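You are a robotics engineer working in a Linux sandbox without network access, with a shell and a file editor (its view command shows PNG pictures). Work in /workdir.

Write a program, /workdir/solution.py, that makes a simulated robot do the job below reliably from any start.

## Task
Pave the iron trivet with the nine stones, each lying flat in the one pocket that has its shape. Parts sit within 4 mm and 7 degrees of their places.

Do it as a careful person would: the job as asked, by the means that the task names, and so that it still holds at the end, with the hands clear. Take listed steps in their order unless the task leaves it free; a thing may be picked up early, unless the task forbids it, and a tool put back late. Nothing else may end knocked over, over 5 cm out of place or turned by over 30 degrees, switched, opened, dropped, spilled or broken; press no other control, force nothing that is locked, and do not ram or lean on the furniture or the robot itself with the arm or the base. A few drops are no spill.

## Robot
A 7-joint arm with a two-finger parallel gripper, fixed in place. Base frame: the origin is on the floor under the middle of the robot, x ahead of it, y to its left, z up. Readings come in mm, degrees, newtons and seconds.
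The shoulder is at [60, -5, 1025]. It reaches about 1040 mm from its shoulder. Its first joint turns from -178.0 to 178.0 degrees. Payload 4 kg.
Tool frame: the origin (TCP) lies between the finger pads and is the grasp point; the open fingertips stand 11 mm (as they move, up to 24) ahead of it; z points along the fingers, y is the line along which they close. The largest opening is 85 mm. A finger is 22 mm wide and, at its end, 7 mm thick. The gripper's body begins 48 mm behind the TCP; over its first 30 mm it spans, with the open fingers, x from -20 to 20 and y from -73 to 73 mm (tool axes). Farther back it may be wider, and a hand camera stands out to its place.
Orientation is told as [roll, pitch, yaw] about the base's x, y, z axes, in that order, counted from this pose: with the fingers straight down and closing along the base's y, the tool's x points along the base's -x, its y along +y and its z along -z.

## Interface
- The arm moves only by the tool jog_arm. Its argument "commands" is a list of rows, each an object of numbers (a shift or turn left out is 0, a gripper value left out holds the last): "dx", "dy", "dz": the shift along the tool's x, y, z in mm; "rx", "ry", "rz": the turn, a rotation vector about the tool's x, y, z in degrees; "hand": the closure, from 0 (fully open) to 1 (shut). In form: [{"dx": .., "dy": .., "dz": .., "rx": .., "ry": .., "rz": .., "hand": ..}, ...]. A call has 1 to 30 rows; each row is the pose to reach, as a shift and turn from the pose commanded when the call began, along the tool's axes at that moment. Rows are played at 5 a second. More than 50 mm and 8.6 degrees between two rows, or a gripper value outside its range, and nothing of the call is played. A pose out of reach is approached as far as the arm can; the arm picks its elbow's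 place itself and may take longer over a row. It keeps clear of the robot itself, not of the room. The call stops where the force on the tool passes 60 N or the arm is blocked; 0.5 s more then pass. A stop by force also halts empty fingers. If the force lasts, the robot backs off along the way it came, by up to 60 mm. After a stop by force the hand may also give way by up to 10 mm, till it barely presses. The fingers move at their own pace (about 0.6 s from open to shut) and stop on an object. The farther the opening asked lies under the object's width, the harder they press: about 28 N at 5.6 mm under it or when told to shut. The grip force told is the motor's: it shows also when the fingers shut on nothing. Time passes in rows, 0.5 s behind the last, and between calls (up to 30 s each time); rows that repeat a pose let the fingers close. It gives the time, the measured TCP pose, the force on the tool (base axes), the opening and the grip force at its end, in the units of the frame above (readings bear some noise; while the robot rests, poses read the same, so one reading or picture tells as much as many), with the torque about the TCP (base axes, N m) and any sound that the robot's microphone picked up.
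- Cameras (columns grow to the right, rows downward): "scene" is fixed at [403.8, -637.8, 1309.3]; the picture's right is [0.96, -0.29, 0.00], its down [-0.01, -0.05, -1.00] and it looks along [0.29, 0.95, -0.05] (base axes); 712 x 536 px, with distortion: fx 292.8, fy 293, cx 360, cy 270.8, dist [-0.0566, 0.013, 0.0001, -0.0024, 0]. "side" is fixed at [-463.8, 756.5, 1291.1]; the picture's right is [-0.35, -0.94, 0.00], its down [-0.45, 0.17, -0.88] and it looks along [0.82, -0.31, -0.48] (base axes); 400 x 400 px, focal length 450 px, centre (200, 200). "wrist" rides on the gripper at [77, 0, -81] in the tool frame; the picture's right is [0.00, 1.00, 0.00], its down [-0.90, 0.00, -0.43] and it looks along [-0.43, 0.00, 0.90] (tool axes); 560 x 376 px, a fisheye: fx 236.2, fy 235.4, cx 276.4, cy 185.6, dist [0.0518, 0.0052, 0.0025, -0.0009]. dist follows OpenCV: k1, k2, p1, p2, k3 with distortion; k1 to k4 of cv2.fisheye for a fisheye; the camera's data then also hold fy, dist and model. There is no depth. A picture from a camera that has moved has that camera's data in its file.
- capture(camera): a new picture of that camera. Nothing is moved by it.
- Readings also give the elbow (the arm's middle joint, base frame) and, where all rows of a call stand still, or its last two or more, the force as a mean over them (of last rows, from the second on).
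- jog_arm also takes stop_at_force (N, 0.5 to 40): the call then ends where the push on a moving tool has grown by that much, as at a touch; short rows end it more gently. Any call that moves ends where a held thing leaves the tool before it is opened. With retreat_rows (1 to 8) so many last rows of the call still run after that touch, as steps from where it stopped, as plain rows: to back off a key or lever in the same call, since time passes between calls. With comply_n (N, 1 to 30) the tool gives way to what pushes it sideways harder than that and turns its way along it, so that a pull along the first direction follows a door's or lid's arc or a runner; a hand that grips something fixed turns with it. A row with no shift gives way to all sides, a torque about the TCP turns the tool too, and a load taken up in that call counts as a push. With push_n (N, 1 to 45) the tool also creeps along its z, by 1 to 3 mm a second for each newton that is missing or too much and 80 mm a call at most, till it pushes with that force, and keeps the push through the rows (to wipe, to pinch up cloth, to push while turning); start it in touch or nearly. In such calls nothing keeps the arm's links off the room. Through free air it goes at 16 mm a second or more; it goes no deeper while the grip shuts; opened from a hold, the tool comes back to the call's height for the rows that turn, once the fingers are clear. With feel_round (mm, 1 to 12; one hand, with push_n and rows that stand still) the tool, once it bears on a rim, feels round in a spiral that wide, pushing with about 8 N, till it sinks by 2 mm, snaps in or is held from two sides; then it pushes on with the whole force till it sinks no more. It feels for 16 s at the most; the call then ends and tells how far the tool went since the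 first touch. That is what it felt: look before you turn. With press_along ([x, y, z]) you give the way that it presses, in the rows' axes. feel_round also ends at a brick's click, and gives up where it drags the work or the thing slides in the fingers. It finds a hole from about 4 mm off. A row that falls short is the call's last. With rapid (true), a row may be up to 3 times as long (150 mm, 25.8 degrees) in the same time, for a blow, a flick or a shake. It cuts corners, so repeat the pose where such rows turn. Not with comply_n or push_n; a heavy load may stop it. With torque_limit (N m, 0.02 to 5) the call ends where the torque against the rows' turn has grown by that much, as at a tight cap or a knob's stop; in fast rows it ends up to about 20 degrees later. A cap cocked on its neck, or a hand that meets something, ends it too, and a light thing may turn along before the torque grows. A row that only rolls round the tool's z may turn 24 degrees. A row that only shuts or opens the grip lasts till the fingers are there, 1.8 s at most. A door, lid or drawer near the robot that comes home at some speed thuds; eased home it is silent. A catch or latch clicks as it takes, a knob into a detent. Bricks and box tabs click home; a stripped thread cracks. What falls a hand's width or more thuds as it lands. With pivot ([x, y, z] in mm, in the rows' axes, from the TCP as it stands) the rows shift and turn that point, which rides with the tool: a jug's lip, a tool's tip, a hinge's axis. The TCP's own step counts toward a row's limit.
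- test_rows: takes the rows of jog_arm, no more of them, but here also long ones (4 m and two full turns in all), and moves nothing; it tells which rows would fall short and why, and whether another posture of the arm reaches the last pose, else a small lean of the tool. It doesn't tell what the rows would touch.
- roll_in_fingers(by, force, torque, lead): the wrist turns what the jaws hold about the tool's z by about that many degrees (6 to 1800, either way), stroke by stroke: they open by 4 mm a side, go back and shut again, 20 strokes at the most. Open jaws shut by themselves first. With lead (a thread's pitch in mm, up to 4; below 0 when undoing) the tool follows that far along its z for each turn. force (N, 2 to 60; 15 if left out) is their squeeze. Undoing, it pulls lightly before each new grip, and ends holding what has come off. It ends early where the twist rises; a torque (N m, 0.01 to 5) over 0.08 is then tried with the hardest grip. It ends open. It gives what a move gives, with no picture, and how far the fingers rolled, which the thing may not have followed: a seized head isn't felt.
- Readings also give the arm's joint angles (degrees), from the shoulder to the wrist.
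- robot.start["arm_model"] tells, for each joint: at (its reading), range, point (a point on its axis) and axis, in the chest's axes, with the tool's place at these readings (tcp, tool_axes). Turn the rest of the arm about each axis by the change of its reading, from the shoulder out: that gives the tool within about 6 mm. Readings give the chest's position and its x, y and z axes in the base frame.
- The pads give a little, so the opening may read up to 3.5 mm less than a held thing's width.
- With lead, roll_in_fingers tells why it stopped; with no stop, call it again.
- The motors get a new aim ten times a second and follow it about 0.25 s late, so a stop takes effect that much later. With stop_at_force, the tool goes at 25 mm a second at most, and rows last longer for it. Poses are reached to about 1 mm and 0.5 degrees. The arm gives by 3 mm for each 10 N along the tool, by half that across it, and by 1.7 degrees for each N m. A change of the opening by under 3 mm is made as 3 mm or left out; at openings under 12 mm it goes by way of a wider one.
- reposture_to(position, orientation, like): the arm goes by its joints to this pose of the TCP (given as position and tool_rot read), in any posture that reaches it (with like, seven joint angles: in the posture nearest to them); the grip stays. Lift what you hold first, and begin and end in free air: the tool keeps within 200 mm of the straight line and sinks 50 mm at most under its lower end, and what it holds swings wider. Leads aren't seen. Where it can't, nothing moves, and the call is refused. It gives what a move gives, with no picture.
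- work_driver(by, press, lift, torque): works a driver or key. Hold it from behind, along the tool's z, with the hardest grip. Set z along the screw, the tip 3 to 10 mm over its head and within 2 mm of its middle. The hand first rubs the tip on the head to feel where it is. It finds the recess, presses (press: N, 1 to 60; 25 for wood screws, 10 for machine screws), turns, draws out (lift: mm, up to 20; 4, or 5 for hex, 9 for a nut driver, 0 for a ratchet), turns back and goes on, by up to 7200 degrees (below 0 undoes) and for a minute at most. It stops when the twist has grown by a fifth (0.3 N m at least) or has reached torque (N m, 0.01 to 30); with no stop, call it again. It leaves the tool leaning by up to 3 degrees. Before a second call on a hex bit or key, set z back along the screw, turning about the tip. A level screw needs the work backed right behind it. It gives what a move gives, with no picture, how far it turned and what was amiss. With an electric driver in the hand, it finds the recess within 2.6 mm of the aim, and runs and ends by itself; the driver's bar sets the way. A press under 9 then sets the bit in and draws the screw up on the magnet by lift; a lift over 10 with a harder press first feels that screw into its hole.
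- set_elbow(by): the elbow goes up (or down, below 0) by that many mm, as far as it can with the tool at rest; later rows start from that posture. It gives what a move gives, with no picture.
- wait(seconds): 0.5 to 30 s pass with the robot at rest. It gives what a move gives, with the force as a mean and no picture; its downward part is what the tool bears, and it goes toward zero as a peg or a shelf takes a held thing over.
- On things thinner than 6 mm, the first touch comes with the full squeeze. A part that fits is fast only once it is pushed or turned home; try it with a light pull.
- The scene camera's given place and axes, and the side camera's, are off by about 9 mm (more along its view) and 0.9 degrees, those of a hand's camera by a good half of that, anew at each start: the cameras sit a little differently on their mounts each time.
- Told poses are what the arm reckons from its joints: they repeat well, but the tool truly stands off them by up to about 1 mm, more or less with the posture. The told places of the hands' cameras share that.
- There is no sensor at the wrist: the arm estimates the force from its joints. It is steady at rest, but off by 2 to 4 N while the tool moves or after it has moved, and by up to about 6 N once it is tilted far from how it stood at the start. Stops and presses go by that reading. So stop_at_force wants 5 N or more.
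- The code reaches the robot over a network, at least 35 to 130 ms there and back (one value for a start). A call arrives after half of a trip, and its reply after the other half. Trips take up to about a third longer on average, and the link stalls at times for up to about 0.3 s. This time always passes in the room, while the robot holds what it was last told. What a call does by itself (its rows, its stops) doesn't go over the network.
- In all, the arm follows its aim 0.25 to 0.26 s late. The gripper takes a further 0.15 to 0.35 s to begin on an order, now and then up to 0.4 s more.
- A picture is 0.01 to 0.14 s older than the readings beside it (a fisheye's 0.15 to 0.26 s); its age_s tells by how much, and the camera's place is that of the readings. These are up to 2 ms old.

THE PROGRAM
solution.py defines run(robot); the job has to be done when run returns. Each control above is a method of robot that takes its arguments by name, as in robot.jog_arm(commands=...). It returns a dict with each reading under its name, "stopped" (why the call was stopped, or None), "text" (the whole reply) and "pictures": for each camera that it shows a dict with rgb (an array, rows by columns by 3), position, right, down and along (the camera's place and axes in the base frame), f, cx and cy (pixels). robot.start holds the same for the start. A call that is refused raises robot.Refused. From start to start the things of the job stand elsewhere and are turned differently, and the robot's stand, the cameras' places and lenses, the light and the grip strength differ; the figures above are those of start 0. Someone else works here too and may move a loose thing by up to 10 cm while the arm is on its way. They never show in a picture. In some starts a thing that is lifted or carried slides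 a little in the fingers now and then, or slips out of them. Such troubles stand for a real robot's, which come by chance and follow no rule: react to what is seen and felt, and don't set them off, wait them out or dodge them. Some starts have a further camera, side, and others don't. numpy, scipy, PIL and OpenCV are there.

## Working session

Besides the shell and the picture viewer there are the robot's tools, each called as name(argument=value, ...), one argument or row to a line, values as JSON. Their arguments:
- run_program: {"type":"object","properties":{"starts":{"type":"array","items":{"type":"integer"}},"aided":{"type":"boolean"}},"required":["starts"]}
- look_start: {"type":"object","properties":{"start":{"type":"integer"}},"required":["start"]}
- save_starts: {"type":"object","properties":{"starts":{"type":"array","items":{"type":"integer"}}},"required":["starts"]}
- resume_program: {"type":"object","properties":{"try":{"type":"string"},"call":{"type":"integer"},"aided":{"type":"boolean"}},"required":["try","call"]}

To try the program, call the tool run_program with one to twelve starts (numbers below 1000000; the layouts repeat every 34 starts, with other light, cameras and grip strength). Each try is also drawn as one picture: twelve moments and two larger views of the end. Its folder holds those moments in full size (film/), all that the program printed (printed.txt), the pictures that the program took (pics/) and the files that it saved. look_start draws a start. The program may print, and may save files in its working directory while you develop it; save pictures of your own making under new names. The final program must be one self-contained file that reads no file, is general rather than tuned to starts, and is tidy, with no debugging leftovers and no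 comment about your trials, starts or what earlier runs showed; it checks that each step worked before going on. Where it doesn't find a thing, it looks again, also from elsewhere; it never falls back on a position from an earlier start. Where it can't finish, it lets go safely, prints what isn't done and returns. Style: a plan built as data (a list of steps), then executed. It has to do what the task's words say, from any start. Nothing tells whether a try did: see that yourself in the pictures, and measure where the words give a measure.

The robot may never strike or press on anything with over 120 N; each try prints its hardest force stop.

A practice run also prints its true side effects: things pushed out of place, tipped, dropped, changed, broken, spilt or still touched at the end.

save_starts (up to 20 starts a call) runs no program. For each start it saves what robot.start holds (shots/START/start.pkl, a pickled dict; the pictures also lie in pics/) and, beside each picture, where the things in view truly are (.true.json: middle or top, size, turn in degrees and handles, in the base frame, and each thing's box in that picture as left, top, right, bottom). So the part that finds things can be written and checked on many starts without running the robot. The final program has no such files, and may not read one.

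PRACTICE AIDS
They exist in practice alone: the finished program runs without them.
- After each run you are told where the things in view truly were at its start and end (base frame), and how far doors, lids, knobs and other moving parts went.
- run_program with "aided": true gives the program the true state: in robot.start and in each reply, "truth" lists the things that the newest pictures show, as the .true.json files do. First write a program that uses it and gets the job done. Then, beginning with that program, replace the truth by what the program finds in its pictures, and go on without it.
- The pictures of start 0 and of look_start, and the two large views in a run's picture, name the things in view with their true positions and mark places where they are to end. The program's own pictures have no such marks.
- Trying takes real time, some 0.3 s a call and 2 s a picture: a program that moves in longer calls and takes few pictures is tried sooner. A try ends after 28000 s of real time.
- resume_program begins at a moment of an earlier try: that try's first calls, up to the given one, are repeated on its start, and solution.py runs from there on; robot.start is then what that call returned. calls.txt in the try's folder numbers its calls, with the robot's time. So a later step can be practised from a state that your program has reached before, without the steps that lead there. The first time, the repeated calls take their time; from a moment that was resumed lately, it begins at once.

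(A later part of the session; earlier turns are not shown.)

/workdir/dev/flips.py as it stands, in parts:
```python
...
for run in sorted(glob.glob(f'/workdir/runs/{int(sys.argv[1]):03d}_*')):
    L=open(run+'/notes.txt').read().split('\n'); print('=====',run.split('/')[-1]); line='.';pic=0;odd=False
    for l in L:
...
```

```bash
cd /workdir/dev; cat p5_job.py
```

```text
# ---------------------------------------------------------------------------- the job

TABLE_GUESS = 760.0     # a dining table's height, to begin the search with; the true one is measured
SURE = 0.72             # the agreement of edges from which a part is taken as found,
LIKELY = 0.6            # and as still being where it is expected
CLEARANCE = 20.0        # under a carried stone
ATTEMPTS = 7            # for each stone


class Setback(Exception):
    """A step did not work out; the plan has to be made anew."""


def viewpoint(spot, height, turn=0.0, lean=12.0, aside=0.0):
    """A tool pose from which the camera, "height" over the spot, sees it clear of the fingers."""
    heading = azimuth(spot) + turn
    tool = tool_pose((0, 0, 0), heading, lean)
    camera = (spot + (0, 0, height) + toward(heading) * height * np.tan(np.radians(13 - lean))
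              + toward(heading + 90) * aside)
    return within_reach(pose_of(camera - apply(tool, CAMERA_ON_TOOL)) @ tool)


def misfit(stone, pose, goal):
    """How far the stone's corners are from where they would be at the goal: sideways, and in height."""
    shifts = apply(inverse(goal) @ pose, stone.bottom) - stone.bottom
    return np.linalg.norm(shifts[:, :2], axis=1).max(), np.abs(shifts[:, 2]).max()


def is_upright(pose):
    return tilt_of(pose) < 55


def merit(fit, enough=0.7):
    """A fit's score, lowered if too little of the part is in view."""
    return fit.score * min(1, fit.seen / enough)


def crowding(spare):
    """The cost of having only so much room beside the fingers."""
    return np.inf if spare < -1.2 else 0.5 * max(0.0, 2.5 - spare) ** 2


def clusters(points, reach):
    """The points in groups, each point within "reach" of another of its group."""
    groups = []
    for point in points:
        near = [group for group in groups if min(np.linalg.norm(point - other) for other in group) < reach]
        groups = [group for group in groups if not any(group is other for other in near)] + [sum(near, [point])]
    return groups


class Job:
    """What is known of the table, and the steps that a plan is made of."""

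    def __init__(self, robot):
        self.robot = robot
        self.arm = Arm(robot)
        self.grips = {stone: grips_of(stone) for stone in STONES}
        self.righting_grips = {stone: righting_grips(stone) for stone in STONES}
        self.mount = np.eye(4)
        self.trivet = None      # its pose
        self.trivet_in_doubt = True
        self.calibrated = False
        self.loose = {}         # stone: pose
        self.seated = {}        # stone: pose in the trivet's frame
        self.last_seen = {}     # stone: position
        self.unfound = set()    # stones that the last search did not find
        self.failed_grips = []  # tool poses at which a stone could not be taken
        self.floors = []        # outlines of tray floor where a stone may be set down
        self.held = None        # the stone in the hand,
        self.grip = None        # the grip it was taken with,
        self.in_hand = None     # its pose in the tool frame,
        self.taken_from = None  # and where it lay
        self.inspected = False
        self.setbacks = dict.fromkeys([None, *STONES], 0)

    # ------------------------------------------------------------------------ what lies where

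    @property
    def table(self):
        return TABLE_GUESS if self.trivet is None else self.trivet[2, 3] - TRIVET_HEIGHT

    @property
    def tray_level(self):
        """The height of the top of a stone that lies on a tray."""
        return self.table + TRAY_FLOOR + STONE_HEIGHT

    def stones_about(self, but=None):
        poses = {**self.loose, **{stone: self.trivet @ pose for stone, pose in self.seated.items()}}
        return [(stone, pose) for stone, pose in poses.items() if stone is not but]

    def safe_height(self):
        """Over everything that lies about, with room to spare."""
        tops = [stone.heights(pose).max() for stone, pose in self.stones_about()]
        return max([self.table + TRIVET_HEIGHT + STONE_HEIGHT - POCKET_DEPTH, *tops]) + CLEARANCE

    def is_seated(self, stone, pose):
        """A stone that is not flat in its pocket has an edge on the rim, a whole pocket's depth too high."""
        return max(misfit(stone, pose, self.trivet @ stone.seat)) < POCKET_DEPTH / 2

    def missing(self):
        return [stone for stone in STONES if stone not in self.loose and stone not in self.seated]

    def record(self, stone, pose):
        self.forget(stone)
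        self.unfound.discard(stone)
        self.last_seen[stone] = pose[:3, 3]
        if self.is_seated(stone, pose):
            self.seated[stone] = inverse(self.trivet) @ pose
        else:
            self.loose[stone] = pose

    def forget(self, stone):
        self.loose.pop(stone, None)
        self.seated.pop(stone, None)

    def over_trivet(self, pose):
        return cv2.pointPolygonTest(np.float32(TRIVET_OUTLINE), tuple((inverse(self.trivet) @ pose)[:2, 3]), True) > 8

    def could_lie(self, stone, pose):
        """Whether a stone can rest so. Empty pockets and flat things that share its outline lie too low."""
        ground = self.table + (TRIVET_HEIGHT - POCKET_DEPTH if self.over_trivet(pose) else 0)
        return ground - 4 < stone.heights(pose).min() < self.table + 55

    def is_in_the_way(self, stone):
        pose = self.loose[stone]
        return (stone.heights(pose).max() > self.tray_level + 6
                or room(apply(pose, stone.skin), [(TRIVET, raised(self.trivet, 15))]) < 5)

    # ------------------------------------------------------------------------ moving and looking

    def lowest_point(self, tool):
        points = finger_points(self.arm.opening)
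        if self.held:
            points = np.vstack([points, apply(self.in_hand, self.held.skin)])
        return apply(tool, points)[:, 2].min()

    def above(self, tool):
        return raised(tool, max(0, self.safe_height() - self.lowest_point(tool)))

    def clear_of(self, stone, pose, tool):
        """The tool, drawn up from the stone until the fingertips are just over it."""
        tips = apply(tool, finger_points(self.arm.opening))[:, 2].min()
        return drawn_up(tool, stone.heights(pose).max() - tips + 6)

    def check_hold(self):
        if self.held and not self.arm.gripping:
            self.last_seen[self.held] = apply(self.arm.pose, self.in_hand[:3, 3])
            self.held = None
            raise Setback("the stone slipped out of the fingers")

    def rise(self):
        if self.safe_height() - self.lowest_point(self.arm.aim) > 3:
            self.arm.line(within_reach(self.above(self.arm.aim)), step=12)
            self.check_hold()

    def go(self, goal, opening=None):
        """Rises, and travels to the goal over everything that lies about."""
        self.rise()
        for _ in range(2):
            arrived = self.arm.travel(goal, opening, 28 if self.held else 40)
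            self.check_hold()
            if arrived:
                return
        raise Setback("the arm did not get there")

    def look(self):
        return Picture(self.robot.capture(camera="wrist")["pictures"]["wrist"], self.arm.reading, self.mount)

    def look_from(self, *viewpoints):
        pictures = []
        for tool in viewpoints:
            self.go(tool, FULL_OPENING)
            pictures.append(self.look())
        return pictures

    def fit_stone(self, stone, pictures, guess, spread, reaches=(6, 4, 3, 2, 2), frame=None):
        """Fits a stone, leaving out the edges that are sunk in the trivet or lie under another stone."""
        from_below = apply(inverse(guess), pictures[0].camera[:3, 3])[2] < -STONE_HEIGHT / 2
        wire = stone.wire_from_below if from_below else stone.wire
        if abs(guess[2, 2]) < 0.55:
            wire = wire_of(wire, corner_run(stone, 12))
        showing = (wire.kind == TOP) | (TRIVET.distance(self.trivet, apply(guess, wire.points)) > -1.5)
        covers = [apply(pose, other.skin) for other, pose in self.stones_about(but=stone)
                  if middle_of(pose)[2] > middle_of(guess)[2] + 5 and np.linalg.norm((pose - guess)[:2, 3]) < 60]
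        masks = [picture.between_fingers if stone is self.held else picture.without(covers) if covers else picture.clear
                 for picture in pictures]
        return fit_wire(list(zip(pictures, masks)), Wire(*(column[showing] for column in wire)),
                        guess, spread, reaches, frame)

    def measure(self, stone, pictures, guess):
        """Fits a loose stone. It is taken to rest flat, and on a tray, unless the pictures clearly say otherwise."""
        free = max((self.fit_stone(stone, pictures, guess, FREE, reaches) for reaches in ((3, 2, 2), (7, 5, 3, 2, 2))),
                   key=merit)
        flat = self.fit_stone(stone, pictures, stone.settled(free.pose), FLAT_ANY_HEIGHT, (4, 3, 2, 2))
        if gap(free.pose, stone.settled(free.pose))[1] > 5 and free.score > flat.score + 0.05:
            return free
        rise = self.table + TRAY_FLOOR - stone.heights(flat.pose).min()
        if -5 < rise < 3.5 and not self.over_trivet(flat.pose):
            return flat._replace(pose=self.fit_stone(stone, pictures, raised(flat.pose, rise), FLAT, (4, 3, 2)).pose)
        return flat

    def trivet_mask(self, picture, stones):
        clouds = [apply(pose, stone.skin) for stone, pose in stones]
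        if self.held:
            clouds.append(apply(picture.tool @ self.in_hand, self.held.skin))
        return picture.without(clouds)

    def place_trivet(self, pose):
        """Takes over where the trivet stands; its height stays as it was measured from several sides."""
        height = self.trivet[2, 3] if self.calibrated else pose[2, 3]
        self.trivet = levelled(raised(pose, height - pose[2, 3]))

    def follow_trivet(self, picture):
        """The trivet's pose in this picture, or None if it is not where it was."""
        fit = fit_wire([(picture, self.trivet_mask(picture, self.stones_about()))], trivet_wire(self.seated),
                       self.trivet, (3, 3, 0.4, 0.08, 0.08, 1), (5, 3, 2, 2))
        note("  trivet", inverse(self.trivet) @ fit.pose, fit.score, fit.seen)  # DBG
        if fit.score < 0.5 or fit.seen < 0.05:
            return None
        self.place_trivet(fit.pose)
        return fit.pose

    def spot_trivet(self, picture, around, half):
        """Searches a picture for the trivet, along with the stones that are seated in it."""
        wire = wire_of(trivet_wire(self.seated),
                       *(edge_run(apply(pose, stone.top)[:, :2], 2.5, TOP, stone.seat[2, 3], -STONE_HEIGHT)
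                         for stone, pose in self.seated.items()))
        mask = self.trivet_mask(picture, self.loose.items())

        def best_of(guesses):
            return max((fit_wire([(picture, mask)], wire, guess, FLAT_ANY_HEIGHT) for guess in guesses),
                       key=lambda fit: merit(fit, 0.4))

        planes = [raised(pose_of(around), rise) for rise in (0, -15, 15)]
        best = best_of(guess for plane in planes for guess in match_outlines(picture, wire, plane, half, 3, 4, 4, mask))
        best = best_of(best.pose @ pose_of(turn=(0, 0, angle)) for angle in (0, 90, 180, 270))
        note("  spot trivet", best.pose, best.score, best.seen)  # DBG
        return best.pose if best.score > LIKELY and best.seen > 0.3 else None

    def was_near(self, stone, spot):
        return stone in self.last_seen and np.linalg.norm((self.last_seen[stone] - spot)[:2]) < 100

    def locate(self, spot, least_score):
        """Looks at a spot from several sides: records the missing stones that show there and checks the known ones."""
        spot, missing = np.array([*spot[:2], self.tray_level]), self.missing()
        views = [viewpoint(spot, 225, aside=aside) for aside in (-60, 60)]
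        if any(self.was_near(stone, spot) for stone in missing):
            views.append(viewpoint(spot, 225, lean=32 if distance_out(spot) > 600 else -8))
        pictures = self.look_from(*views)
        known = {stone: pose for stone, pose in self.loose.items() if np.linalg.norm(pose[:3, 3] - spot) < 150}
        self.search(pictures, spot, least_score)
        for stone, pose in known.items():
            fit = self.measure(stone, pictures, pose)
            note("   check", stone.name, inverse(pose) @ fit.pose, fit.score, fit.seen)  # DBG
            if fit.score > LIKELY:
                self.record(stone, fit.pose)
            elif fit.seen > 0.5:
                self.forget(stone)
        if self.missing() != missing:
            self.search(pictures, spot, least_score)

    def search(self, pictures, spot, least_score):
        """Records the missing stones that all the pictures show near the spot; those far off it have to match better."""
        def rank(fit):
            return merit(fit) - max(0, np.linalg.norm(fit.pose[:2, 3] - spot[:2]) - 130) / 500

        def is_free(pose):
            return all(np.linalg.norm(middle_of(pose) - middle_of(other)) > 16 for _, other in self.stones_about())

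        found = []
        for stone in self.missing():
            for guesses in self.guesses(stone, pictures, spot):
                fits = [self.measure(stone, pictures, guess) for guess in guesses]
                fits = [fit for fit in fits if self.could_lie(stone, fit.pose) and is_free(fit.pose)]
                note("  search", spot, stone.name, sorted([(round(rank(f), 2), round(tilt_of(f.pose))) for f in fits])[-4:])  # DBG
                found += [(stone, fit) for fit in fits]
                if any(rank(fit) > SURE + 0.03 for fit in fits):
                    break
        for stone, fit in sorted(found, key=lambda entry: -rank(entry[1]) - 0.03 * is_upright(entry[1].pose)):
            if rank(fit) > least_score and stone in self.missing() and is_free(fit.pose):
                self.record(stone, fit.pose)
                note("   found", stone.name, fit.pose, stone in self.seated, fit.score)  # DBG

    def guesses(self, stone, pictures, spot):
        """Batches of poses near the spot at which the stone may show. One seen before may have fallen over since."""
        mirrored = Wire(*(column * (1, -1, 1) for column in stone.wire[:-1]), stone.wire.kind)
        fits = []
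        for picture, rise in zip(pictures, (0, 12, 5)):
            plane = raised(pose_of(spot), rise)
            poses = match_outlines(picture, stone.wire, plane, 170, 2, 6, 6, picture.clear)
            if stone in self.last_seen:
                poses += [raised(pose, -STONE_HEIGHT) @ UPSIDE_DOWN
                          for pose in match_outlines(picture, mirrored, plane, 170, 2, 6, 6, picture.clear)]
            fits += [self.fit_stone(stone, [picture], pose, (10, 10, 10, 3, 3, 10), (4, 3, 2)) for pose in poses]
        yield [fit.pose for fit in fits if fit.score > 0.45]
        if self.was_near(stone, spot):
            for ground in (TRAY_FLOOR / 2, TRIVET_HEIGHT, STONE_HEIGHT + 7, TRIVET_HEIGHT - POCKET_DEPTH):
< truncated lines 299-487 >
... trivet, miss = calibrate(sightings, trivet_wire())
            note("  calibrated", mount[:3, 3], turn_of(mount), trivet, miss)  # DBG
            if miss < 0.9:
                self.mount, self.trivet, self.calibrated = mount, levelled(trivet), True
                return
        raise Setback("the views of the trivet do not agree")

    def find_stones(self):
        """Looks where the missing stones were last seen, then over the whole table, then closely place by place."""
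        def visit(places, least_score=SURE):
            for group in sorted(clusters(places, 135), key=lambda group: azimuth(group[0])):
                if self.missing():
                    self.locate((np.min(group, 0) + np.max(group, 0)) / 2, least_score)

        def last_places():
            return [self.last_seen[stone] for stone in self.missing() if stone in self.last_seen]

        def beside_trivet(aside, beyond=0):
            return self.trivet[:3, 3] + aside * toward(side + 90) + beyond * toward(side)

        side = azimuth(self.trivet[:3, 3])
        visit(last_places())
        for aside in (0, 300, -300):
            if self.missing():
                visit(self.glimpse(beside_trivet(aside)))
        visit(last_places(), LIKELY)
        for beyond in (0, 140):
            visit([beside_trivet(aside, beyond) for aside in (-340, -170, 0, 170, 340)], LIKELY + 0.05)
        if not self.floors:
            self.note_floors()
        self.unfound = set(self.missing())
        for stone in self.unfound:
            print(f"{stone.name}: not found")
            self.setbacks[stone] += 2

    def note_floors(self):
        """What lies between the stones of one tray is that tray's floor."""
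        for group in clusters([pose[:3, 3] for pose in self.loose.values()], 135):
            corners = [apply(pose, stone.top)[:, :2] for stone, pose in self.loose.items()
                       if any(np.array_equal(pose[:3, 3], point) for point in group)]
            self.floors.append(cv2.convexHull(np.vstack(corners).astype(np.float32))[:, 0])

    def inspect(self):
        """Measures every seated stone from three sides."""
        pictures = self.look_from(*(viewpoint(self.trivet[:3, 3], height, lean=lean, aside=aside)
                                    for height, lean, aside in ((200, 5, -75), (200, 5, 75), (260, 22, 0))))
        if any(self.follow_trivet(picture) is None for picture in pictures):
            raise Setback("the trivet has been moved")
        for stone in list(self.seated):
            fit = self.fit_stone(stone, pictures, self.trivet @ stone.seat, FREE)
            note("  inspect", stone.name, inverse(self.trivet @ stone.seat) @ fit.pose, fit.score, misfit(stone, fit.pose, self.trivet @ stone.seat))  # DBG
            if fit.score < LIKELY or not self.is_seated(stone, fit.pose):
                print(f"{stone.name}: it does not seem to lie flat in its pocket")
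                self.forget(stone)
                self.setbacks[stone] += 1
        self.inspected = True

    # ------------------------------------------------------------------------ steps that handle a stone

    def pick(self, stone, grip):
        expected = self.loose[stone]
        if self.pick_cost(stone, expected, grip) == np.inf:
            self.forget(stone)
            raise Setback("the fingers cannot get at the stone")
        opening, _ = self.pick_opening(stone, expected, grip)
        self.go(within_reach(self.above(expected @ grip.hold)), opening)
        fit = self.measure(stone, [self.look()], expected)
        note("  before pick", inverse(expected) @ fit.pose, fit.score, fit.seen, opening)  # DBG
        self.forget(stone)
        if merit(fit, 0.5) < LIKELY:
            raise Setback("the stone is not where it was")
        if max(misfit(stone, fit.pose, expected)) > 7:
            self.record(stone, fit.pose)
            raise Setback("the stone lies otherwise than it seemed to")

        self.inspected = False
        grasp = fit.pose @ grip.hold
        self.failed_grips.append(grasp)
        self.arm.line(self.clear_of(stone, fit.pose, grasp))
        if self.arm.feel(grasp, 3) > 5:
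            raise Setback("the fingers met something on the way down")
        self.arm.set_fingers(0)
        note("  grip", grip.width, self.arm.opening, self.arm.reading["grip_force"], inverse(grasp) @ self.arm.pose)  # DBG
        if not self.arm.gripping or abs(self.arm.opening - grip.width) > 7:
            self.arm.set_fingers(opening)
            raise Setback("the fingers did not close on the stone")
        self.failed_grips.pop()
        self.held, self.grip, self.taken_from = stone, grip, fit.pose
        self.in_hand = inverse(self.arm.pose) @ fit.pose
        self.rise()
        self.see_in_hand(self.look())

    def see_in_hand(self, picture):
        """Measures how the stone sits in the fingers. It can slide along the pads and swing between them."""
        stone, expected = self.held, picture.tool @ self.in_hand
        pads = picture.tool @ pose_of((0, 0, tip_length(picture.opening) - 5))

        def rank(fit):
            return merit(fit) - 0.007 * min(12, max(misfit(stone, fit.pose, expected)))

        fits = [self.fit_stone(stone, [picture], expected, (2, 0.8, 1.5, 0.5, 2, 1.5), reaches, pads)
                for reaches in ((2, 2, 2), (4, 3, 2, 2), (8, 5, 3, 2, 2))]
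        if max(fits, key=rank).score < 0.82:
            guesses = [pads @ pose_of((slide, 0, sink), (0, swing, 0)) @ inverse(pads) @ expected
                       for slide in (0, -6, 6, -12, 12) for sink in (0, 6) for swing in (0, -10, 10, -22, 22, -36, 36)]
            fits += [self.fit_stone(stone, [picture], guess, (5, 0.8, 5, 0.5, 6, 1.5), (7, 4, 3, 2, 2), pads)
                     for guess in guesses]
        fit = max(fits, key=rank)
        note("  in hand", inverse(pads) @ fit.pose @ inverse(expected) @ pads, fit.score, fit.seen, picture.opening)  # DBG
        if fit.score < 0.55:
            self.arm.reading = self.robot.wait(seconds=0.5)
            self.check_hold()
            raise Setback("the stone cannot be made out in the fingers")
        self.in_hand = inverse(picture.tool) @ fit.pose

    def aim_at_pocket(self, stone):
        """Looks at the held stone and the trivet together; gives the stone's seat, or None if the trivet is gone."""
        picture = self.look()
        self.see_in_hand(picture)
        trivet = self.follow_trivet(picture)
        if trivet is None:
            return None
        seat = trivet @ stone.seat
        tool = seat @ inverse(self.in_hand)
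        fingers = apply(tool, finger_points(self.arm.opening + RELEASE + 1))
        note("  aim", strain(tool), room(fingers, self.stones_about()), fingers[:, 2].min() - trivet[2, 3])  # DBG
        if posture(tool)[0] > STRETCH_LIMIT + 5 or posture(tool)[1] < BEND_LIMIT - 8:
            raise Setback("the pocket is out of reach with this grip")
        if room(fingers, self.stones_about()) < -1.5 or fingers[:, 2].min() < trivet[2, 3] - 4.5:
            raise Setback("the fingers have no room with this grip")
        if room(apply(raised(seat, 5), stone.skin), self.stones_about()) < 0:
            raise Setback("another stone lies over the pocket")
        return seat

    def carry(self, stone):
        """Brings the stone over its pocket, turned to fit. If the trivet has been moved, finds it from higher up."""
        for _ in range(3):
            self.go(within_reach(self.above(self.trivet @ stone.seat @ inverse(self.in_hand))))
            if self.aim_at_pocket(stone) is not None:
                return
            self.go(within_reach(raised(self.arm.aim, 110)))
            pose = self.spot_trivet(self.look(), self.trivet[:3, 3], 200)
            if pose is None:
                break
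            self.place_trivet(pose)
        raise Setback("the trivet is not where it was")

    def insert(self, stone):
        """Lines the stone up just over the rim and lowers it by feel, until it is seen to be in the pocket."""
        hover = POCKET_DEPTH + 3
        for _ in range(6):
            self.arm.feel(raised(self.trivet @ stone.seat @ inverse(self.in_hand), hover), 5, 12)
            self.check_hold()
            seat = self.aim_at_pocket(stone)
            if seat is None:
                self.carry(stone)
            elif max(misfit(stone, self.arm.pose @ self.in_hand, raised(seat, hover))) < 2.5 and self.lower(stone, seat):
                return
        raise Setback("the stone does not go into its pocket")

    def lower(self, stone, seat):
        """Lowers the stone from just over the rim; tells whether it went in, and else lifts it again."""
        tool = seat @ inverse(self.in_hand)
        for _ in range(3):
            note("  line up", misfit(stone, self.arm.pose @ self.in_hand, seat))  # DBG
            if misfit(stone, self.arm.pose @ self.in_hand, seat)[0] < 0.5:
                break
            self.arm.line(raised(tool, POCKET_DEPTH + 2.5))
        over_ribs = self.trivet[2, 3] + 0.5 - apply(tool, finger_points(self.arm.opening))[:, 2].min()
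        self.arm.feel(raised(tool, max(over_ribs, 0)), 1.2)
        self.check_hold()
        note("  down", inverse(seat) @ self.arm.pose @ self.in_hand, self.arm.reading["contact_force"])  # DBG
        self.see_in_hand(self.look())
        sideways, height = misfit(stone, self.arm.pose @ self.in_hand, seat)
        note("  in pocket", inverse(seat) @ self.arm.pose @ self.in_hand, height, sideways)  # DBG
        if height < POCKET_DEPTH - 2.5 and sideways < 3:
            return True
        self.arm.line(raised(self.arm.aim, 8), step=6)
        self.check_hold()
        self.see_in_hand(self.look())
        return False

    def let_go(self, extra):
        """Opens the fingers a little and rises clear of the stone."""
        stone, pose = self.held, self.arm.pose @ self.in_hand
        self.last_seen[stone] = pose[:3, 3]
        self.held = None
        for more in (1, 4, 10):
            self.arm.set_fingers(min(FULL_OPENING, self.arm.opening + extra + more))
            if self.arm.reading["grip_force"] < 3:
                break
        note("  let go", self.arm.opening, self.arm.reading["grip_force"])  # DBG
        self.arm.line(self.clear_of(stone, pose, self.arm.aim), step=6)
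        self.rise()

    def release(self, stone):
        self.let_go(RELEASE)
        seat = self.trivet @ stone.seat
        fit = self.fit_stone(stone, [self.look()], seat, (3, 3, 0.3, 0.3, 0.3, 3), (4, 3, 2, 2))
        note("  released", inverse(seat) @ fit.pose, fit.score, fit.seen)  # DBG
        if fit.score < SURE or not self.is_seated(stone, fit.pose):
            raise Setback("the stone does not seem to lie flat in its pocket")
        self.record(stone, fit.pose)

    def set_down(self, stone):
        """Lays the held stone on a tray, to be gripped anew."""
        hold = inverse(self.in_hand)
        cost, pose = self.resting_place(stone, self.grip, hold, self.onward_grips(stone, self.grip.rest))
        note("  resting place", cost, pose)  # DBG
        tool = within_reach(pose @ hold)
        self.go(within_reach(self.above(tool)))
        self.arm.feel(raised(tool, 12), 5)
        self.arm.feel(raised(tool, -7), 2.5)
        self.setbacks[stone] += 0.5
        self.check_hold()
        self.let_go(SET_FREE)

    # ------------------------------------------------------------------------ safety

    def free_hand(self):
        """Puts down whatever the hand holds: on a tray if the arm gets there, else gently where it is."""
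        try:
            if self.held:
                self.set_down(self.held)
        except (Setback, self.robot.Refused):
            if self.held:
                drop = self.lowest_point(self.arm.aim) - self.table
                self.arm.feel(raised(self.arm.aim, -drop), 3, 6)
                self.let_go(SET_FREE)

    def withdraw(self, height):
        """Takes the empty hand up to at least this height over the table."""
        self.free_hand()
        self.rise()
        lacking = self.table + height - self.arm.pose[2, 3]
        if lacking > 0:
            self.arm.line(within_reach(raised(self.arm.aim, lacking)), step=30)


# ---------------------------------------------------------------------------- the plan

# "stone" is the one that a setback in this step counts against.
Step = namedtuple("Step", "action arguments stone")


def make_plan(job):
    """The steps that lead on from what is known now; empty when nothing is left to do."""
    wanted = [stone for stone in STONES if stone not in job.seated and job.setbacks[stone] < ATTEMPTS]
    found = [stone for stone in wanted if stone in job.loose]
    sought = [stone for stone in wanted if stone not in found and not (found and stone in job.unfound)]
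    needs = [(job.take_posture, job.trivet is None or not job.arm.in_posture()),
             (job.find_trivet, job.trivet_in_doubt),
             (job.calibrate_camera, not job.calibrated),
             (job.find_stones, sought)]
    plan = [Step(action, (), None) for action, needed in needs if needed]
    if plan:
        return plan

    upright = [stone for stone in found if is_upright(job.loose[stone])]
    for stone in found:
        if stone not in upright and (job.is_in_the_way(stone) or not upright):
            return [Step(job.pick, (stone, job.righting_grip(stone)), stone), Step(job.set_down, (stone,), stone)]

    for stone, grip, regrip in job.routes([stone for stone in upright if job.can_pick(stone)] or upright):
        plan.append(Step(job.pick, (stone, grip), stone))
        if regrip:
            return plan + [Step(job.set_down, (stone,), stone)]
        plan += [Step(action, (stone,), stone) for action in (job.carry, job.insert, job.release)]
    if plan or not job.inspected:
        plan.append(Step(job.inspect, (), None))
    return plan


def execute(job, plan):
    """Carries out the steps up to the first setback, which leaves the hand empty."""
    for step in plan:
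        note(step.action.__name__, step.stone.name if step.stone else "", job.arm.reading["clock"], job.arm.reading["joint angles"], *([g.width, g.cost, tilt_of(g.hold @ TOOL_DOWN)] for g in step.arguments if isinstance(g, Grip)))  # DBG
        try:
            step.action(*step.arguments)
        except (Setback, job.robot.Refused) as setback:
            print(f"{step.stone.name if step.stone else step.action.__name__}: {setback}")
            job.setbacks[step.stone] += 1
            job.trivet_in_doubt = True
            job.free_hand()
            return


def run(robot):
    job = Job(robot)
    for _ in range(80):
        plan = make_plan(job)
        if not plan or job.setbacks[None] > ATTEMPTS:
            break
        execute(job, plan)
    job.withdraw(150)
    left = [stone.name for stone in STONES if stone not in job.seated]
    print("Not in their pockets: " + ", ".join(left) if left else "All nine stones lie in their pockets.")
```

```bash
cd /workdir/dev; sed -n 296,490p p5_job.py
```

```text
        yield [fit.pose for fit in fits if fit.score > 0.45]
        if self.was_near(stone, spot):
            for ground in (TRAY_FLOOR / 2, TRIVET_HEIGHT, STONE_HEIGHT + 7, TRIVET_HEIGHT - POCKET_DEPTH):
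                yield match_standing(pictures, stone, (*spot[:2], self.table + ground), 100, 12)

    def glimpse(self, spot):
        """Where a picture from high over the spot seems to show the missing stones."""
        picture, = self.look_from(viewpoint(spot, 370))
        plane, places = pose_of((*spot[:2], self.tray_level)), []
        for stone in self.missing():
            guesses = match_outlines(picture, stone.wire, plane, 480, 2, 6, 6, picture.clear)
            taken = [self.trivet @ stone.seat] + [pose for _, pose in self.stones_about()]
            fits = [self.fit_stone(stone, [picture], guess, (10, 10, 0.5, 0.01, 0.01, 10), (3, 2, 2))
                    for guess in guesses if all(np.linalg.norm((guess - pose)[:2, 3]) > 20 for pose in taken)]
            places += [fit.pose[:3, 3] for fit in sorted(fits, key=merit)[-1:] if merit(fit) > LIKELY]
        note("  glimpse", [np.round(p) for p in places])  # DBG
        return places

    # ------------------------------------------------------------------------ choosing grips

    def pick_opening(self, stone, pose, grip):
        """The opening with which the fingers come down round the stone, and the room that this leaves them."""
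        obstacles = self.stones_about(but=stone) + [(TRIVET, raised(self.trivet, -4))]
        best = (-np.inf, 0)
        for extra in (18, 12, 8, RELEASE):
            opening = min(grip.width + extra, FULL_OPENING)
            points = apply(pose @ grip.hold, hand_points(opening))
            spare = min(room(points, obstacles), points[:, 2].min() - self.table, extra / 2)
            best = max(best, (spare, opening))
        return best[1], best[0]

    def pick_cost(self, stone, pose, grip):
        tool = pose @ grip.hold
        cost = strain(tool, raised(tool, 45)) if tool[2, 2] < -0.45 else np.inf
        if cost < np.inf:
            cost += crowding(self.pick_opening(stone, pose, grip)[1])
        for failed in self.failed_grips:
            if np.linalg.norm((failed - tool)[:3, 3]) < 25 and abs(failed[:3, 1] @ tool[:3, 1]) > 0.95:
                cost += 8
        return cost + grip.cost

    def can_pick(self, stone):
        return any(self.pick_cost(stone, self.loose[stone], grip) < np.inf for grip in self.grips[stone])

    def seat_rooms(self, stone, grip):
        """The arm's strain in seating the stone with this grip, and the fingers' room from each other seat."""
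        tool = self.trivet @ stone.seat @ grip.hold
        points = apply(stone.seat @ grip.hold, finger_points(grip.width + RELEASE))
        return strain(tool, raised(tool, 40)), [room(points, [(other, other.seat)]) for other in STONES]

    def options(self, stone):
        """For each grip: the cost of picking, the strain of seating, and the cost of each neighbour's being there."""
        pose = self.loose.get(stone)
        picks = np.array([grip.cost if pose is None else self.pick_cost(stone, pose, grip)
                          for grip in self.grips[stone]])
        strains, rooms = zip(*(self.seat_rooms(stone, grip) for grip in self.grips[stone]))
        return picks, np.array(strains), np.vectorize(crowding)(rooms)

    def best_route(self, stone, options, present):
        """The cheapest (cost, grip, whether to set the stone down and grip it anew) with these stones seated."""
        picks, strains, crowds = options
        seats = strains + crowds[:, [other in present for other in STONES]].max(1, initial=0)
        grips = self.grips[stone]
        direct = picks + seats
        relayed = picks.min() + min(seats + [grip.cost for grip in grips]) + 3 + 0.3 * (len(STONES) - len(present))
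        if direct.min() <= relayed:
            return direct.min(), grips[direct.argmin()], False
        return relayed, grips[picks.argmin()], True

    def routes(self, stones):
        """The stones as (stone, grip, regrip), in the order that leaves the fingers the most room."""
        options = {stone: self.options(stone) for stone in stones}
        in_the_way = set(filter(self.is_in_the_way, stones))
        best = {frozenset(): (0.0, [])}
        for _ in stones:
            longer = {}
            for done, (cost, order) in best.items():
                for stone in (stone for stone in stones if stone not in done):
                    extra, grip, regrip = self.best_route(stone, options[stone], done | set(self.seated))
                    total = cost + min(extra, 1000) + 50 * len(in_the_way - done - {stone})
                    if total < longer.get(done | {stone}, (np.inf,))[0]:
                        longer[done | {stone}] = (total, order + [(stone, grip, regrip)])
            best = longer
        return best[frozenset(stones)][1]

    def exposure(self, tool):
        """The cost of a hand that leans low over parts of the table where other things may stand."""
        clear = cv2.convexHull(np.vstack([(0, 0), apply(self.trivet, TRIVET.top)[:, :2], *self.floors]).astype("f4"))
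        x, y, z = apply(tool, (0, 0, -150))
        return max(0, -cv2.pointPolygonTest(clear, (x, y), True) - 20) / 10 if z < self.table + 145 else 0

    def onward_grips(self, stone, rest):
        """The best (cost, grip) with which to go on once the stone has been set down in this rest."""
        if rest is UPSIDE_DOWN:
            return [(grip.cost, grip) for grip in self.righting_grips[stone]
                    if grip.rest is UPRIGHT and (rest @ grip.hold)[2, 2] < -0.45]
        strains, rooms = zip(*(self.seat_rooms(stone, grip) for grip in self.grips[stone]))
        crowds = np.vectorize(crowding)(rooms)[:, [other in self.seated for other in STONES]].max(1, initial=0)
        costs = crowds + strains + [grip.cost for grip in self.grips[stone]]
        return [(costs[i], self.grips[stone][i]) for i in np.argsort(costs)[:6]]

    def resting_place(self, stone, grip, hold, onward):
        """The best (cost, pose) in which to let the stone go: over a free place on a tray, turned for the next grip."""
        others = self.stones_about(but=stone) + [(TRIVET, raised(self.trivet, 15))]
        hand = hand_points(grip.width + SET_FREE)

        def free(points):
            return min(room(points, others), 30)

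        def reach(tool):
            return strain(tool, raised(tool, 45)) + self.exposure(tool)

        spots = [(np.array([x, y, self.table + TRAY_FLOOR]), floor) for floor in self.floors
                 for x in np.arange(floor[:, 0].min(), floor[:, 0].max(), 15)
                 for y in np.arange(floor[:, 1].min(), floor[:, 1].max(), 15)]
        ring = np.array([38 * toward(angle) for angle in range(0, 360, 30)]) + (0, 0, STONE_HEIGHT / 2)
        spots.sort(key=lambda entry: abs(distance_out(entry[0]) - 570) / 30 - free(entry[0] + ring)
                   - 3 * min(0, cv2.pointPolygonTest(entry[1], tuple(entry[0][:2]), True) - 33))
        best = (np.inf, self.taken_from)
        for (spot, _), angle in itertools.product(spots[:5], range(0, 360, 15)):
            pose = pose_of(spot, (0, 0, angle)) @ grip.rest
            tool = pose @ grip.tipped @ hold
            cost = reach(tool)
            if cost < best[0] and apply(tool, hand)[:, 2].min() > spot[2] + 1:
                cost += 2 * crowding(free(np.vstack([apply(pose, stone.skin), apply(tool, hand)])) - 2)
                cost += min(100, *(later + reach(pose @ following.hold) for later, following in onward))
                if cost < best[0]:
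                    best = (cost, pose @ grip.tipped)
        return best

    def righting_grip(self, stone):
        """The best grip on a stone that has fallen over."""
        pose = self.loose[stone]
        onward = {id(rest): self.onward_grips(stone, rest) for rest in (UPRIGHT, UPSIDE_DOWN)}

        def pick_cost(grip):
            tool = pose @ grip.hold
            return self.pick_cost(stone, pose, grip) + self.exposure(tool) + (tilt_of(tool @ TOOL_DOWN) / 40) ** 2

        best = (np.inf, self.righting_grips[stone][0])
        for grip in sorted(self.righting_grips[stone], key=pick_cost)[:12]:
            if pick_cost(grip) < best[0]:
                cost = pick_cost(grip) + self.resting_place(stone, grip, grip.hold, onward[id(grip.rest)])[0]
                note("  righting", pick_cost(grip), cost, grip.width, tilt_of(grip.tipped))  # DBG
                best = min(best, (cost, grip), key=lambda entry: entry[0])
        return best[1]

    # ------------------------------------------------------------------------ steps that look

    def take_posture(self):
        """Puts the elbow up and the wrist straight, well over the table."""
        self.withdraw(240)
        side = azimuth(self.arm.pose[:3, 3])
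        for out, height, turn in ((430, 50, 0), (380, 100, 0), (480, 50, -20), (480, 50, 20)):
            goal = tool_pose(SHOULDER + out * toward(side + turn) + (0, 0, height), side + turn, 12)
            if self.arm.take_posture(goal):
                return
        if not self.arm.in_posture():
            raise Setback("the arm is not in its working posture")

    def find_trivet(self):
        """Looks where the trivet was; else searches the table from high up, and then looks closely."""
        def rough_places():
            if self.trivet is not None:
                yield self.trivet[:3, 3]
            side = azimuth(self.arm.pose[:3, 3])
            for turn in (0, 30, -30, 60, -60):
                spot = SHOULDER + 600 * toward(np.clip(side + turn, -45, 95))
                spot[2] = self.table + TRIVET_HEIGHT
                seen = self.spot_trivet(*self.look_from(viewpoint(spot, 380)), spot, 480)
                if seen is not None:
                    yield seen[:3, 3]

        for place in rough_places():
            pose = self.spot_trivet(*self.look_from(viewpoint(place, 250)), place, 150)
            if pose is not None:
                self.place_trivet(pose)
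                self.trivet_in_doubt = False
                return
        raise Setback("the trivet was not found")

    def calibrate_camera(self):
        """Measures how the camera sits on the hand, from views of the trivet with the hand turned and leaning."""
        sightings = []
        middle = self.trivet[:3, 3]
        for turn, lean in ((0, 8), (80, -12), (80, 33), (-80, 33), (-80, -12)):
            picture, = self.look_from(viewpoint(middle, 195, turn, lean))
            pose = self.spot_trivet(picture, middle, 120)
            if pose is not None:
                sightings.append((picture, pose))
        if len(sightings) >= 4:
            mount, trivet, miss = calibrate(sightings, trivet_wire())
            note("  calibrated", mount[:3, 3], turn_of(mount), trivet, miss)  # DBG
            if miss < 0.9:
                self.mount, self.trivet, self.calibrated = mount, levelled(trivet), True
```

```bash
cd /workdir/dev; cat lib.py build.sh p9_debug.py ed.py; ls /workdir; ls /workdir/*/ | head -60
```

```text
import sys,pickle,glob,cv2,numpy as np
np.set_printoptions(precision=2,suppress=True,linewidth=160)
def note(*a): pass
for f in ('p1_parts','p2_vision','p3_arm','p4_grips','p5_job'): exec(open(f'/workdir/dev/{f}.py').read())
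BY={s.name:s for s in STONES}
def load(n,s): return pickle.load(open(f'/workdir/runs/{n:03d}_start{s}/log.pkl','rb'))
def pic(e): return Picture(e['data'],e['reading'],e['mount'])
def fm(a): return "<%.2f %.2f %.2f | %.2f %.2f %.2f>" % (*a[:3, 3], *turn_of(a))
def crop(p,items,centre=None,half=110,k=3,label=''):
    im=cv2.resize(p.data['rgb'][:,:,::-1],None,fx=k,fy=k,interpolation=cv2.INTER_CUBIC)
    for stone,pose,col in items:
        for ring in (stone.top,stone.bottom):
            pts=np.linspace(ring,np.roll(ring,-1,0),8).reshape(-1,3)
            for u in p.project(apply(pose,pts)): cv2.circle(im,(int((u[0]+.5)*k),int((u[1]+.5)*k)),2 if ring is stone.top else 1,col,-1)
    c=p.project(items[0][1][:3,3]) if centre is None else np.array(centre)
    im=cv2.getRectSubPix(im,(2*half*k,2*half*k),(float(c[0]*k),float(c[1]*k)))
    cv2.putText(im,label,(5,20),0,.6,(0,255,0),2)
    return im
def sheet(ims,n=3):
    ims=list(ims)
    while len(ims)%n: ims.append(ims[0]*0)
    cv2.imwrite('/tmp/v/a.jpg',np.vstack([np.hstack(ims[i:i+n]) for i in range(0,len(ims),n)]),[1,90])
def resid(p,wire,pose,mask,half=80,k=3,label=''):
    im=cv2.resize(p.data['rgb'][:,:,::-1],None,fx=k,fy=k,interpolation=cv2.INTER_CUBIC)
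    e=p.edges(wire,pose,2,mask); m=p.project(apply(pose,e.points))
    for u,w,o in zip(m,e.weights,e.offsets):
        col=(0,255,0) if w>.5 and abs(o)<.7 else (255,0,0) if w<=.5 else (0,0,255)
        cv2.circle(im,(int((u[0]+.5)*k),int((u[1]+.5)*k)),1,col,-1)
    c=p.project(pose[:3,3])
    im=cv2.getRectSubPix(im,(2*half*k,2*half*k),(float(c[0]*k),float(c[1]*k)))
    cv2.putText(im,label,(5,20),0,.6,(0,255,0),2)
    return im
class R: pass
def jobat(e):
    r=R(); r.start=e['reading']; j=Job(r); j.mount=e['mount']; j.trivet=e['trivet']; j.calibrated=True
    j.loose={BY[k]:v for k,v in e['loose'].items()}; j.seated={BY[k]:v for k,v in e['seated'].items()}
    return j
#!/bin/bash
cd /workdir/dev
if [ "$1" = final ]; then cat p1_parts.py p2_vision.py p3_arm.py p4_grips.py p5_job.py | grep -v '# DBG$' > ../solution.py
else cat p1_parts.py p2_vision.py p3_arm.py p4_grips.py p5_job.py p9_debug.py $1 > ../solution.py; fi
python3 -m py_compile ../solution.py && wc -l ../solution.py; rm -rf ../__pycache__


import pickle
def _fmt(a):
    if isinstance(a, np.ndarray) and a.shape == (4, 4):
        return "<%.2f %.2f %.2f | %.2f %.2f %.2f>" % (*a[:3, 3], *turn_of(a))
    if isinstance(a, (float, np.floating)):
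        return "%.2f" % a
    if isinstance(a, np.ndarray):
        return str(np.round(a, 2).tolist())
    if isinstance(a, (list, tuple)):
        return "[" + " ".join(_fmt(x) for x in a) + "]"
    return str(a)
_NOTES = open("notes.txt", "w")
_print = print
def note(*a):
    _print(*(_fmt(x) for x in a), file=_NOTES, flush=True)
def print(*a):
    _print(*a); _print("**", *a, file=_NOTES, flush=True)
_LOG = []
_look, _run, _play = Job.look, run, Arm.play
def _dlook(self):
    r = self.robot.capture(camera="wrist")
    p = Picture(r["pictures"]["wrist"], self.arm.reading, self.mount)
    _LOG.append(dict(data=r["pictures"]["wrist"], reading={k: v for k, v in self.arm.reading.items() if k not in ("pictures", "truth")},
                     mount=self.mount, trivet=self.trivet, held=self.held and self.held.name, in_hand=self.in_hand,
                     seated={s.name: q for s, q in self.seated.items()}, loose={s.name: q for s, q in self.loose.items()}, truth=r.get("truth")))
    note("  [pic %d]" % (len(_LOG) - 1))
    return p
def _dplay(self, poses, opening=None, **o):
    ok = _play(self, poses, opening, **o)
    if not ok:
        note("  !stop", self.reading["stopped"], _fmt(inverse(poses[-1]) @ self.pose), self.reading["contact_force"], self.reading["joint angles"], self.reading["clock"])
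    extra = [l for l in self.reading["text"].split("\n") if "sound" in l or "heard" in l]
    if extra: note("  !", extra)
    return ok
Job.look, Arm.play = _dlook, _dplay
def run(robot):
    try:
        _run(robot)
    finally:
        pickle.dump(_LOG, open("log.pkl", "wb"))
def sub(f,a,b,n=1):
    s=open(f).read(); assert s.count(a)>=1,(f,a); open(f,'w').write(s.replace(a,b) if n==0 else s.replace(a,b,n))
def between(f,a,b,new):
    s=open(f).read(); i=s.index(a); j=s.index(b,i); open(f,'w').write(s[:i]+new+s[j:])
f='p5_job.py'
dev
dev_backup_0650
pics
runs
shots
solution.py
start0
/workdir/dev/:
ba.pkl
ba.py
base.py
build.sh
cam.py
ed.py
flips.py
grips.py
lib.py
old
p1_parts.py
p2_vision.py
p3_arm.py
p4_grips.py
p5_job.py
p9_debug.py
stand.pkl
standset.py
summ.py
t1.py
t2.py
t3.py
t4.py
tr.py
view.py
x_drop.py
x_flip.py

/workdir/dev_backup_0650/:
ba.pkl
ba.py
base.py
build.sh
cam.py
ed.py
grips.py
lib.py
old
p1_parts.py
p2_vision.py
p3_arm.py
p4_grips.py
p5_job.py
p9_debug.py
summ.py
t1.py
t2.py
t3.py
t4.py
view.py
x_drop.py

/workdir/pics/:

/workdir/runs/:
003_start0
004_start12
005_start8
006_start0
```

```bash
cd /workdir/dev; ls /workdir/runs | tr '\n' ' '; echo; grep -H calibrated /workdir/runs/*/notes.txt | sed 's#/workdir/runs/##; s#/notes.txt##'; head -40 /workdir/runs/013_start19/notes.txt
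```

```text
003_start0 004_start12 005_start8 006_start0 007_start0 008_start1 008_start12 008_start2 008_start4 008_start6 008_start9 009_start14 009_start20 009_start3 009_start5 009_start8 009_start9 010_start10 010_start13 010_start7 010_start9 011_start11 011_start15 012_start16 012_start17 012_start18 013_start19 013_start21 013_start22 013_start23 
008_start1:  calibrated [-6.02, -0.11, 4.51] [0.02, -0.45, -0.82] <458.16 464.32 776.99 | -0.01 -0.00 36.32> 0.34
008_start12:  calibrated [4.46, -5.16, -0.32] [-0.22, 0.57, -0.65] <475.64 325.28 776.74 | 0.01 0.00 -36.22> 0.35
008_start2:  calibrated [-5.45, 2.67, -9.14] [-0.42, -0.49, -0.27] <393.09 316.12 775.26 | -0.01 -0.01 41.25> 0.34
008_start4:  calibrated [1.97, 2.01, 0.57] [-0.25, 0.16, 0.33] <535.51 427.31 777.12 | 0.00 0.00 -44.09> 0.35
008_start6:  calibrated [-4.47, -0.14, 6.28] [0.1, -0.53, 0.22] <478.15 467.10 776.84 | -0.00 -0.01 -39.27> 0.32
009_start14:  calibrated [-0.76, 3.02, 1.56] [0.04, 0.12, 0.64] <427.23 359.94 776.94 | 0.00 0.01 -33.50> 0.36
009_start20:  calibrated [1.96, 5.02, -9.0] [-0.23, 0.07, 0.01] <560.16 414.31 777.16 | -0.01 -0.01 147.73> 0.35
009_start3:  calibrated [-0.65, 2.46, 3.15] [0.18, 0.39, 0.55] <416.89 315.39 777.09 | 0.00 0.01 -45.26> 0.38
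009_start5:  calibrated [6.82, 1.34, -11.89] [0.13, 0.61, 0.0] <665.45 7.57 776.82 | 0.00 0.01 -101.50> 0.35
009_start8:  calibrated [-3.34, -3.64, 1.97] [0.38, 0.07, 0.4] <444.07 452.87 777.04 | -0.01 0.01 -54.26> 0.30
009_start9:  calibrated [0.61, 6.05, 17.87] [-0.01, 0.13, -0.16] <491.33 513.90 775.68 | -0.01 -0.00 -127.29> 0.38
010_start10:  calibrated [2.4, -2.14, 16.9] [-0.36, 0.4, -0.45] <434.43 448.37 776.91 | 0.01 0.00 -49.21> 0.33
010_start13:  calibrated [7.18, 2.66, 10.13] [0.05, 0.14, -0.57] <306.37 383.79 777.48 | -0.00 -0.00 -44.87> 0.46
010_start7:  calibrated [4.02, -1.39, -3.72] [-0.04, -0.25, 0.05] <325.23 499.35 776.80 | -0.00 -0.01 -45.42> 0.47
010_start9:  calibrated [0.52, 6.21, 17.7] [0.02, 0.16, -0.16] <491.35 513.93 775.86 | -0.00 -0.00 -127.28> 0.40
011_start11:  calibrated [-1.5, 0.69, -1.69] [0.3, -0.12, 0.48] <426.43 406.04 776.75 | -0.01 -0.00 -43.96> 0.44
011_start15:  calibrated [-2.3, -1.32, 13.59] [-0.09, 0.1, -0.14] <365.65 377.66 776.09 | 0.00 -0.00 -39.47> 0.55
012_start16:  calibrated [-0.22, 2.29, -3.77] [0.16, 0.33, 0.23] <344.65 422.65 776.76 | -0.01 0.00 -45.78> 0.39
012_start17:  calibrated [3.84, 2.73, 4.85] [-0.25, 0.02, 0.67] <355.44 467.11 777.16 | 0.01 -0.00 -48.16> 0.38
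012_start18:  calibrated [4.46, 4.78, 5.81] [-0.46, 0.06, -0.52] <452.81 447.97 777.56 | -0.01 -0.01 137.93> 0.33
013_start19:  calibrated [-4.18, -2.1, -6.04] [0.46, 0.22, -0.97] <439.71 462.14 776.68 | -0.02 -0.01 -48.81> 0.86
013_start21:  calibrated [-1.85, 2.9, -10.01] [0.37, -0.36, -0.06] <472.70 549.48 777.03 | -0.01 0.00 51.82> 0.38
013_start22:  calibrated [-0.87, -0.61, -10.11] [0.37, 0.04, 0.2] <358.52 413.89 777.12 | -0.01 0.00 -39.61> 0.33
013_start23:  calibrated [1.72, -0.11, -3.45] [0.27, -0.07, 0.16] <458.18 395.38 776.70 | -0.01 -0.00 -45.38> 0.34
take_posture  0.00 [-0.10 25.80 -40.40 82.00 16.80 78.40 139.00]
find_trivet  8.00 [14.50 8.50 -13.40 93.40 2.80 66.30 -2.60]
  [pic 0]
  spot trivet <435.56 455.67 769.62 | -0.00 0.00 -49.93> 0.87 0.54
  [pic 1]
  spot trivet <439.66 455.84 770.47 | -0.01 -0.00 -49.79> 0.93 0.59
calibrate_camera  13.70 [39.70 30.40 -16.00 92.00 11.10 47.20 -8.90]
  [pic 2]
  spot trivet <439.51 454.91 771.77 | -0.02 -0.01 -49.83> 0.93 0.76
  [pic 3]
  spot trivet <447.48 459.87 774.44 | -0.01 -0.02 -49.76> 0.83 0.86
  [pic 4]
  spot trivet <444.32 462.50 768.82 | -0.01 -0.01 -49.82> 0.90 0.75
  [pic 5]
  spot trivet <434.76 461.14 771.17 | -0.01 0.00 -49.80> 0.87 0.73
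  [pic 6]
  spot trivet <431.58 461.97 774.13 | -0.01 0.01 -49.82> 0.90 0.90
  calibrated [-4.18, -2.1, -6.04] [0.46, 0.22, -0.97] <439.71 462.14 776.68 | -0.02 -0.01 -48.81> 0.86
find_stones  33.50 [63.40 52.20 44.20 63.00 -43.90 84.20 -52.00]
  [pic 7]
  glimpse [[587.0, 228.0, 784.0] [663.0, 294.0, 784.0] [742.0, 202.0, 784.0] [126.0, 653.0, 784.0] [192.0, 727.0, 784.0] [666.0, 137.0, 784.0] [327.0, 609.0, 784.0] [261.0, 534.0, 784.0] [225.0, 629.0, 784.0]]
  [pic 8]
  [pic 9]
  search [664.57, 215.57, 783.68] grey corner [[0.43 8] [0.43 20] [0.65 0] [0.65 0]]
  search [664.57, 215.57, 783.68] brown shield [[0.45 14] [0.48 25] [0.70 0] [0.70 0]]
  search [664.57, 215.57, 783.68] beige corner [[0.48 8] [0.52 0] [0.58 0] [0.65 0]]
  search [664.57, 215.57, 783.68] brown wedge [[0.40 9] [0.43 0] [0.43 0] [0.43 19]]
  search [664.57, 215.57, 783.68] beige centre [[0.48 0] [0.50 0] [0.50 0] [0.52 13]]
  search [664.57, 215.57, 783.68] grey block [[0.57 0] [0.57 0] [0.61 0] [0.68 0]]
  search [664.57, 215.57, 783.68] beige long [[0.43 0] [0.43 16] [0.44 0] [0.49 0]]
  search [664.57, 215.57, 783.68] grey trapezium [[0.50 0] [0.50 0] [0.50 0] [0.54 11]]
  search [664.57, 215.57, 783.68] brown corner [[0.45 0] [0.49 0] [0.56 0] [0.56 0]]
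  [pic 10]
  [pic 11]
  search [226.21, 630.67, 783.68] grey corner [[0.47 0] [0.47 0] [0.48 0] [0.56 0]]
  search [226.21, 630.67, 783.68] brown shield [[0.45 0] [0.48 8] [0.53 0] [0.53 0]]
  search [226.21, 630.67, 783.68] beige corner [[0.43 0] [0.44 0] [0.47 0] [0.49 12]]
  search [226.21, 630.67, 783.68] brown wedge [[0.45 0] [0.49 0] [0.71 0] [0.71 0]]
  search [226.21, 630.67, 783.68] beige centre [[0.51 8] [0.52 0] [0.73 0] [0.73 0]]
  search [226.21, 630.67, 783.68] grey block [[0.55 0] [0.55 9] [0.55 9] [0.56 0]]
```

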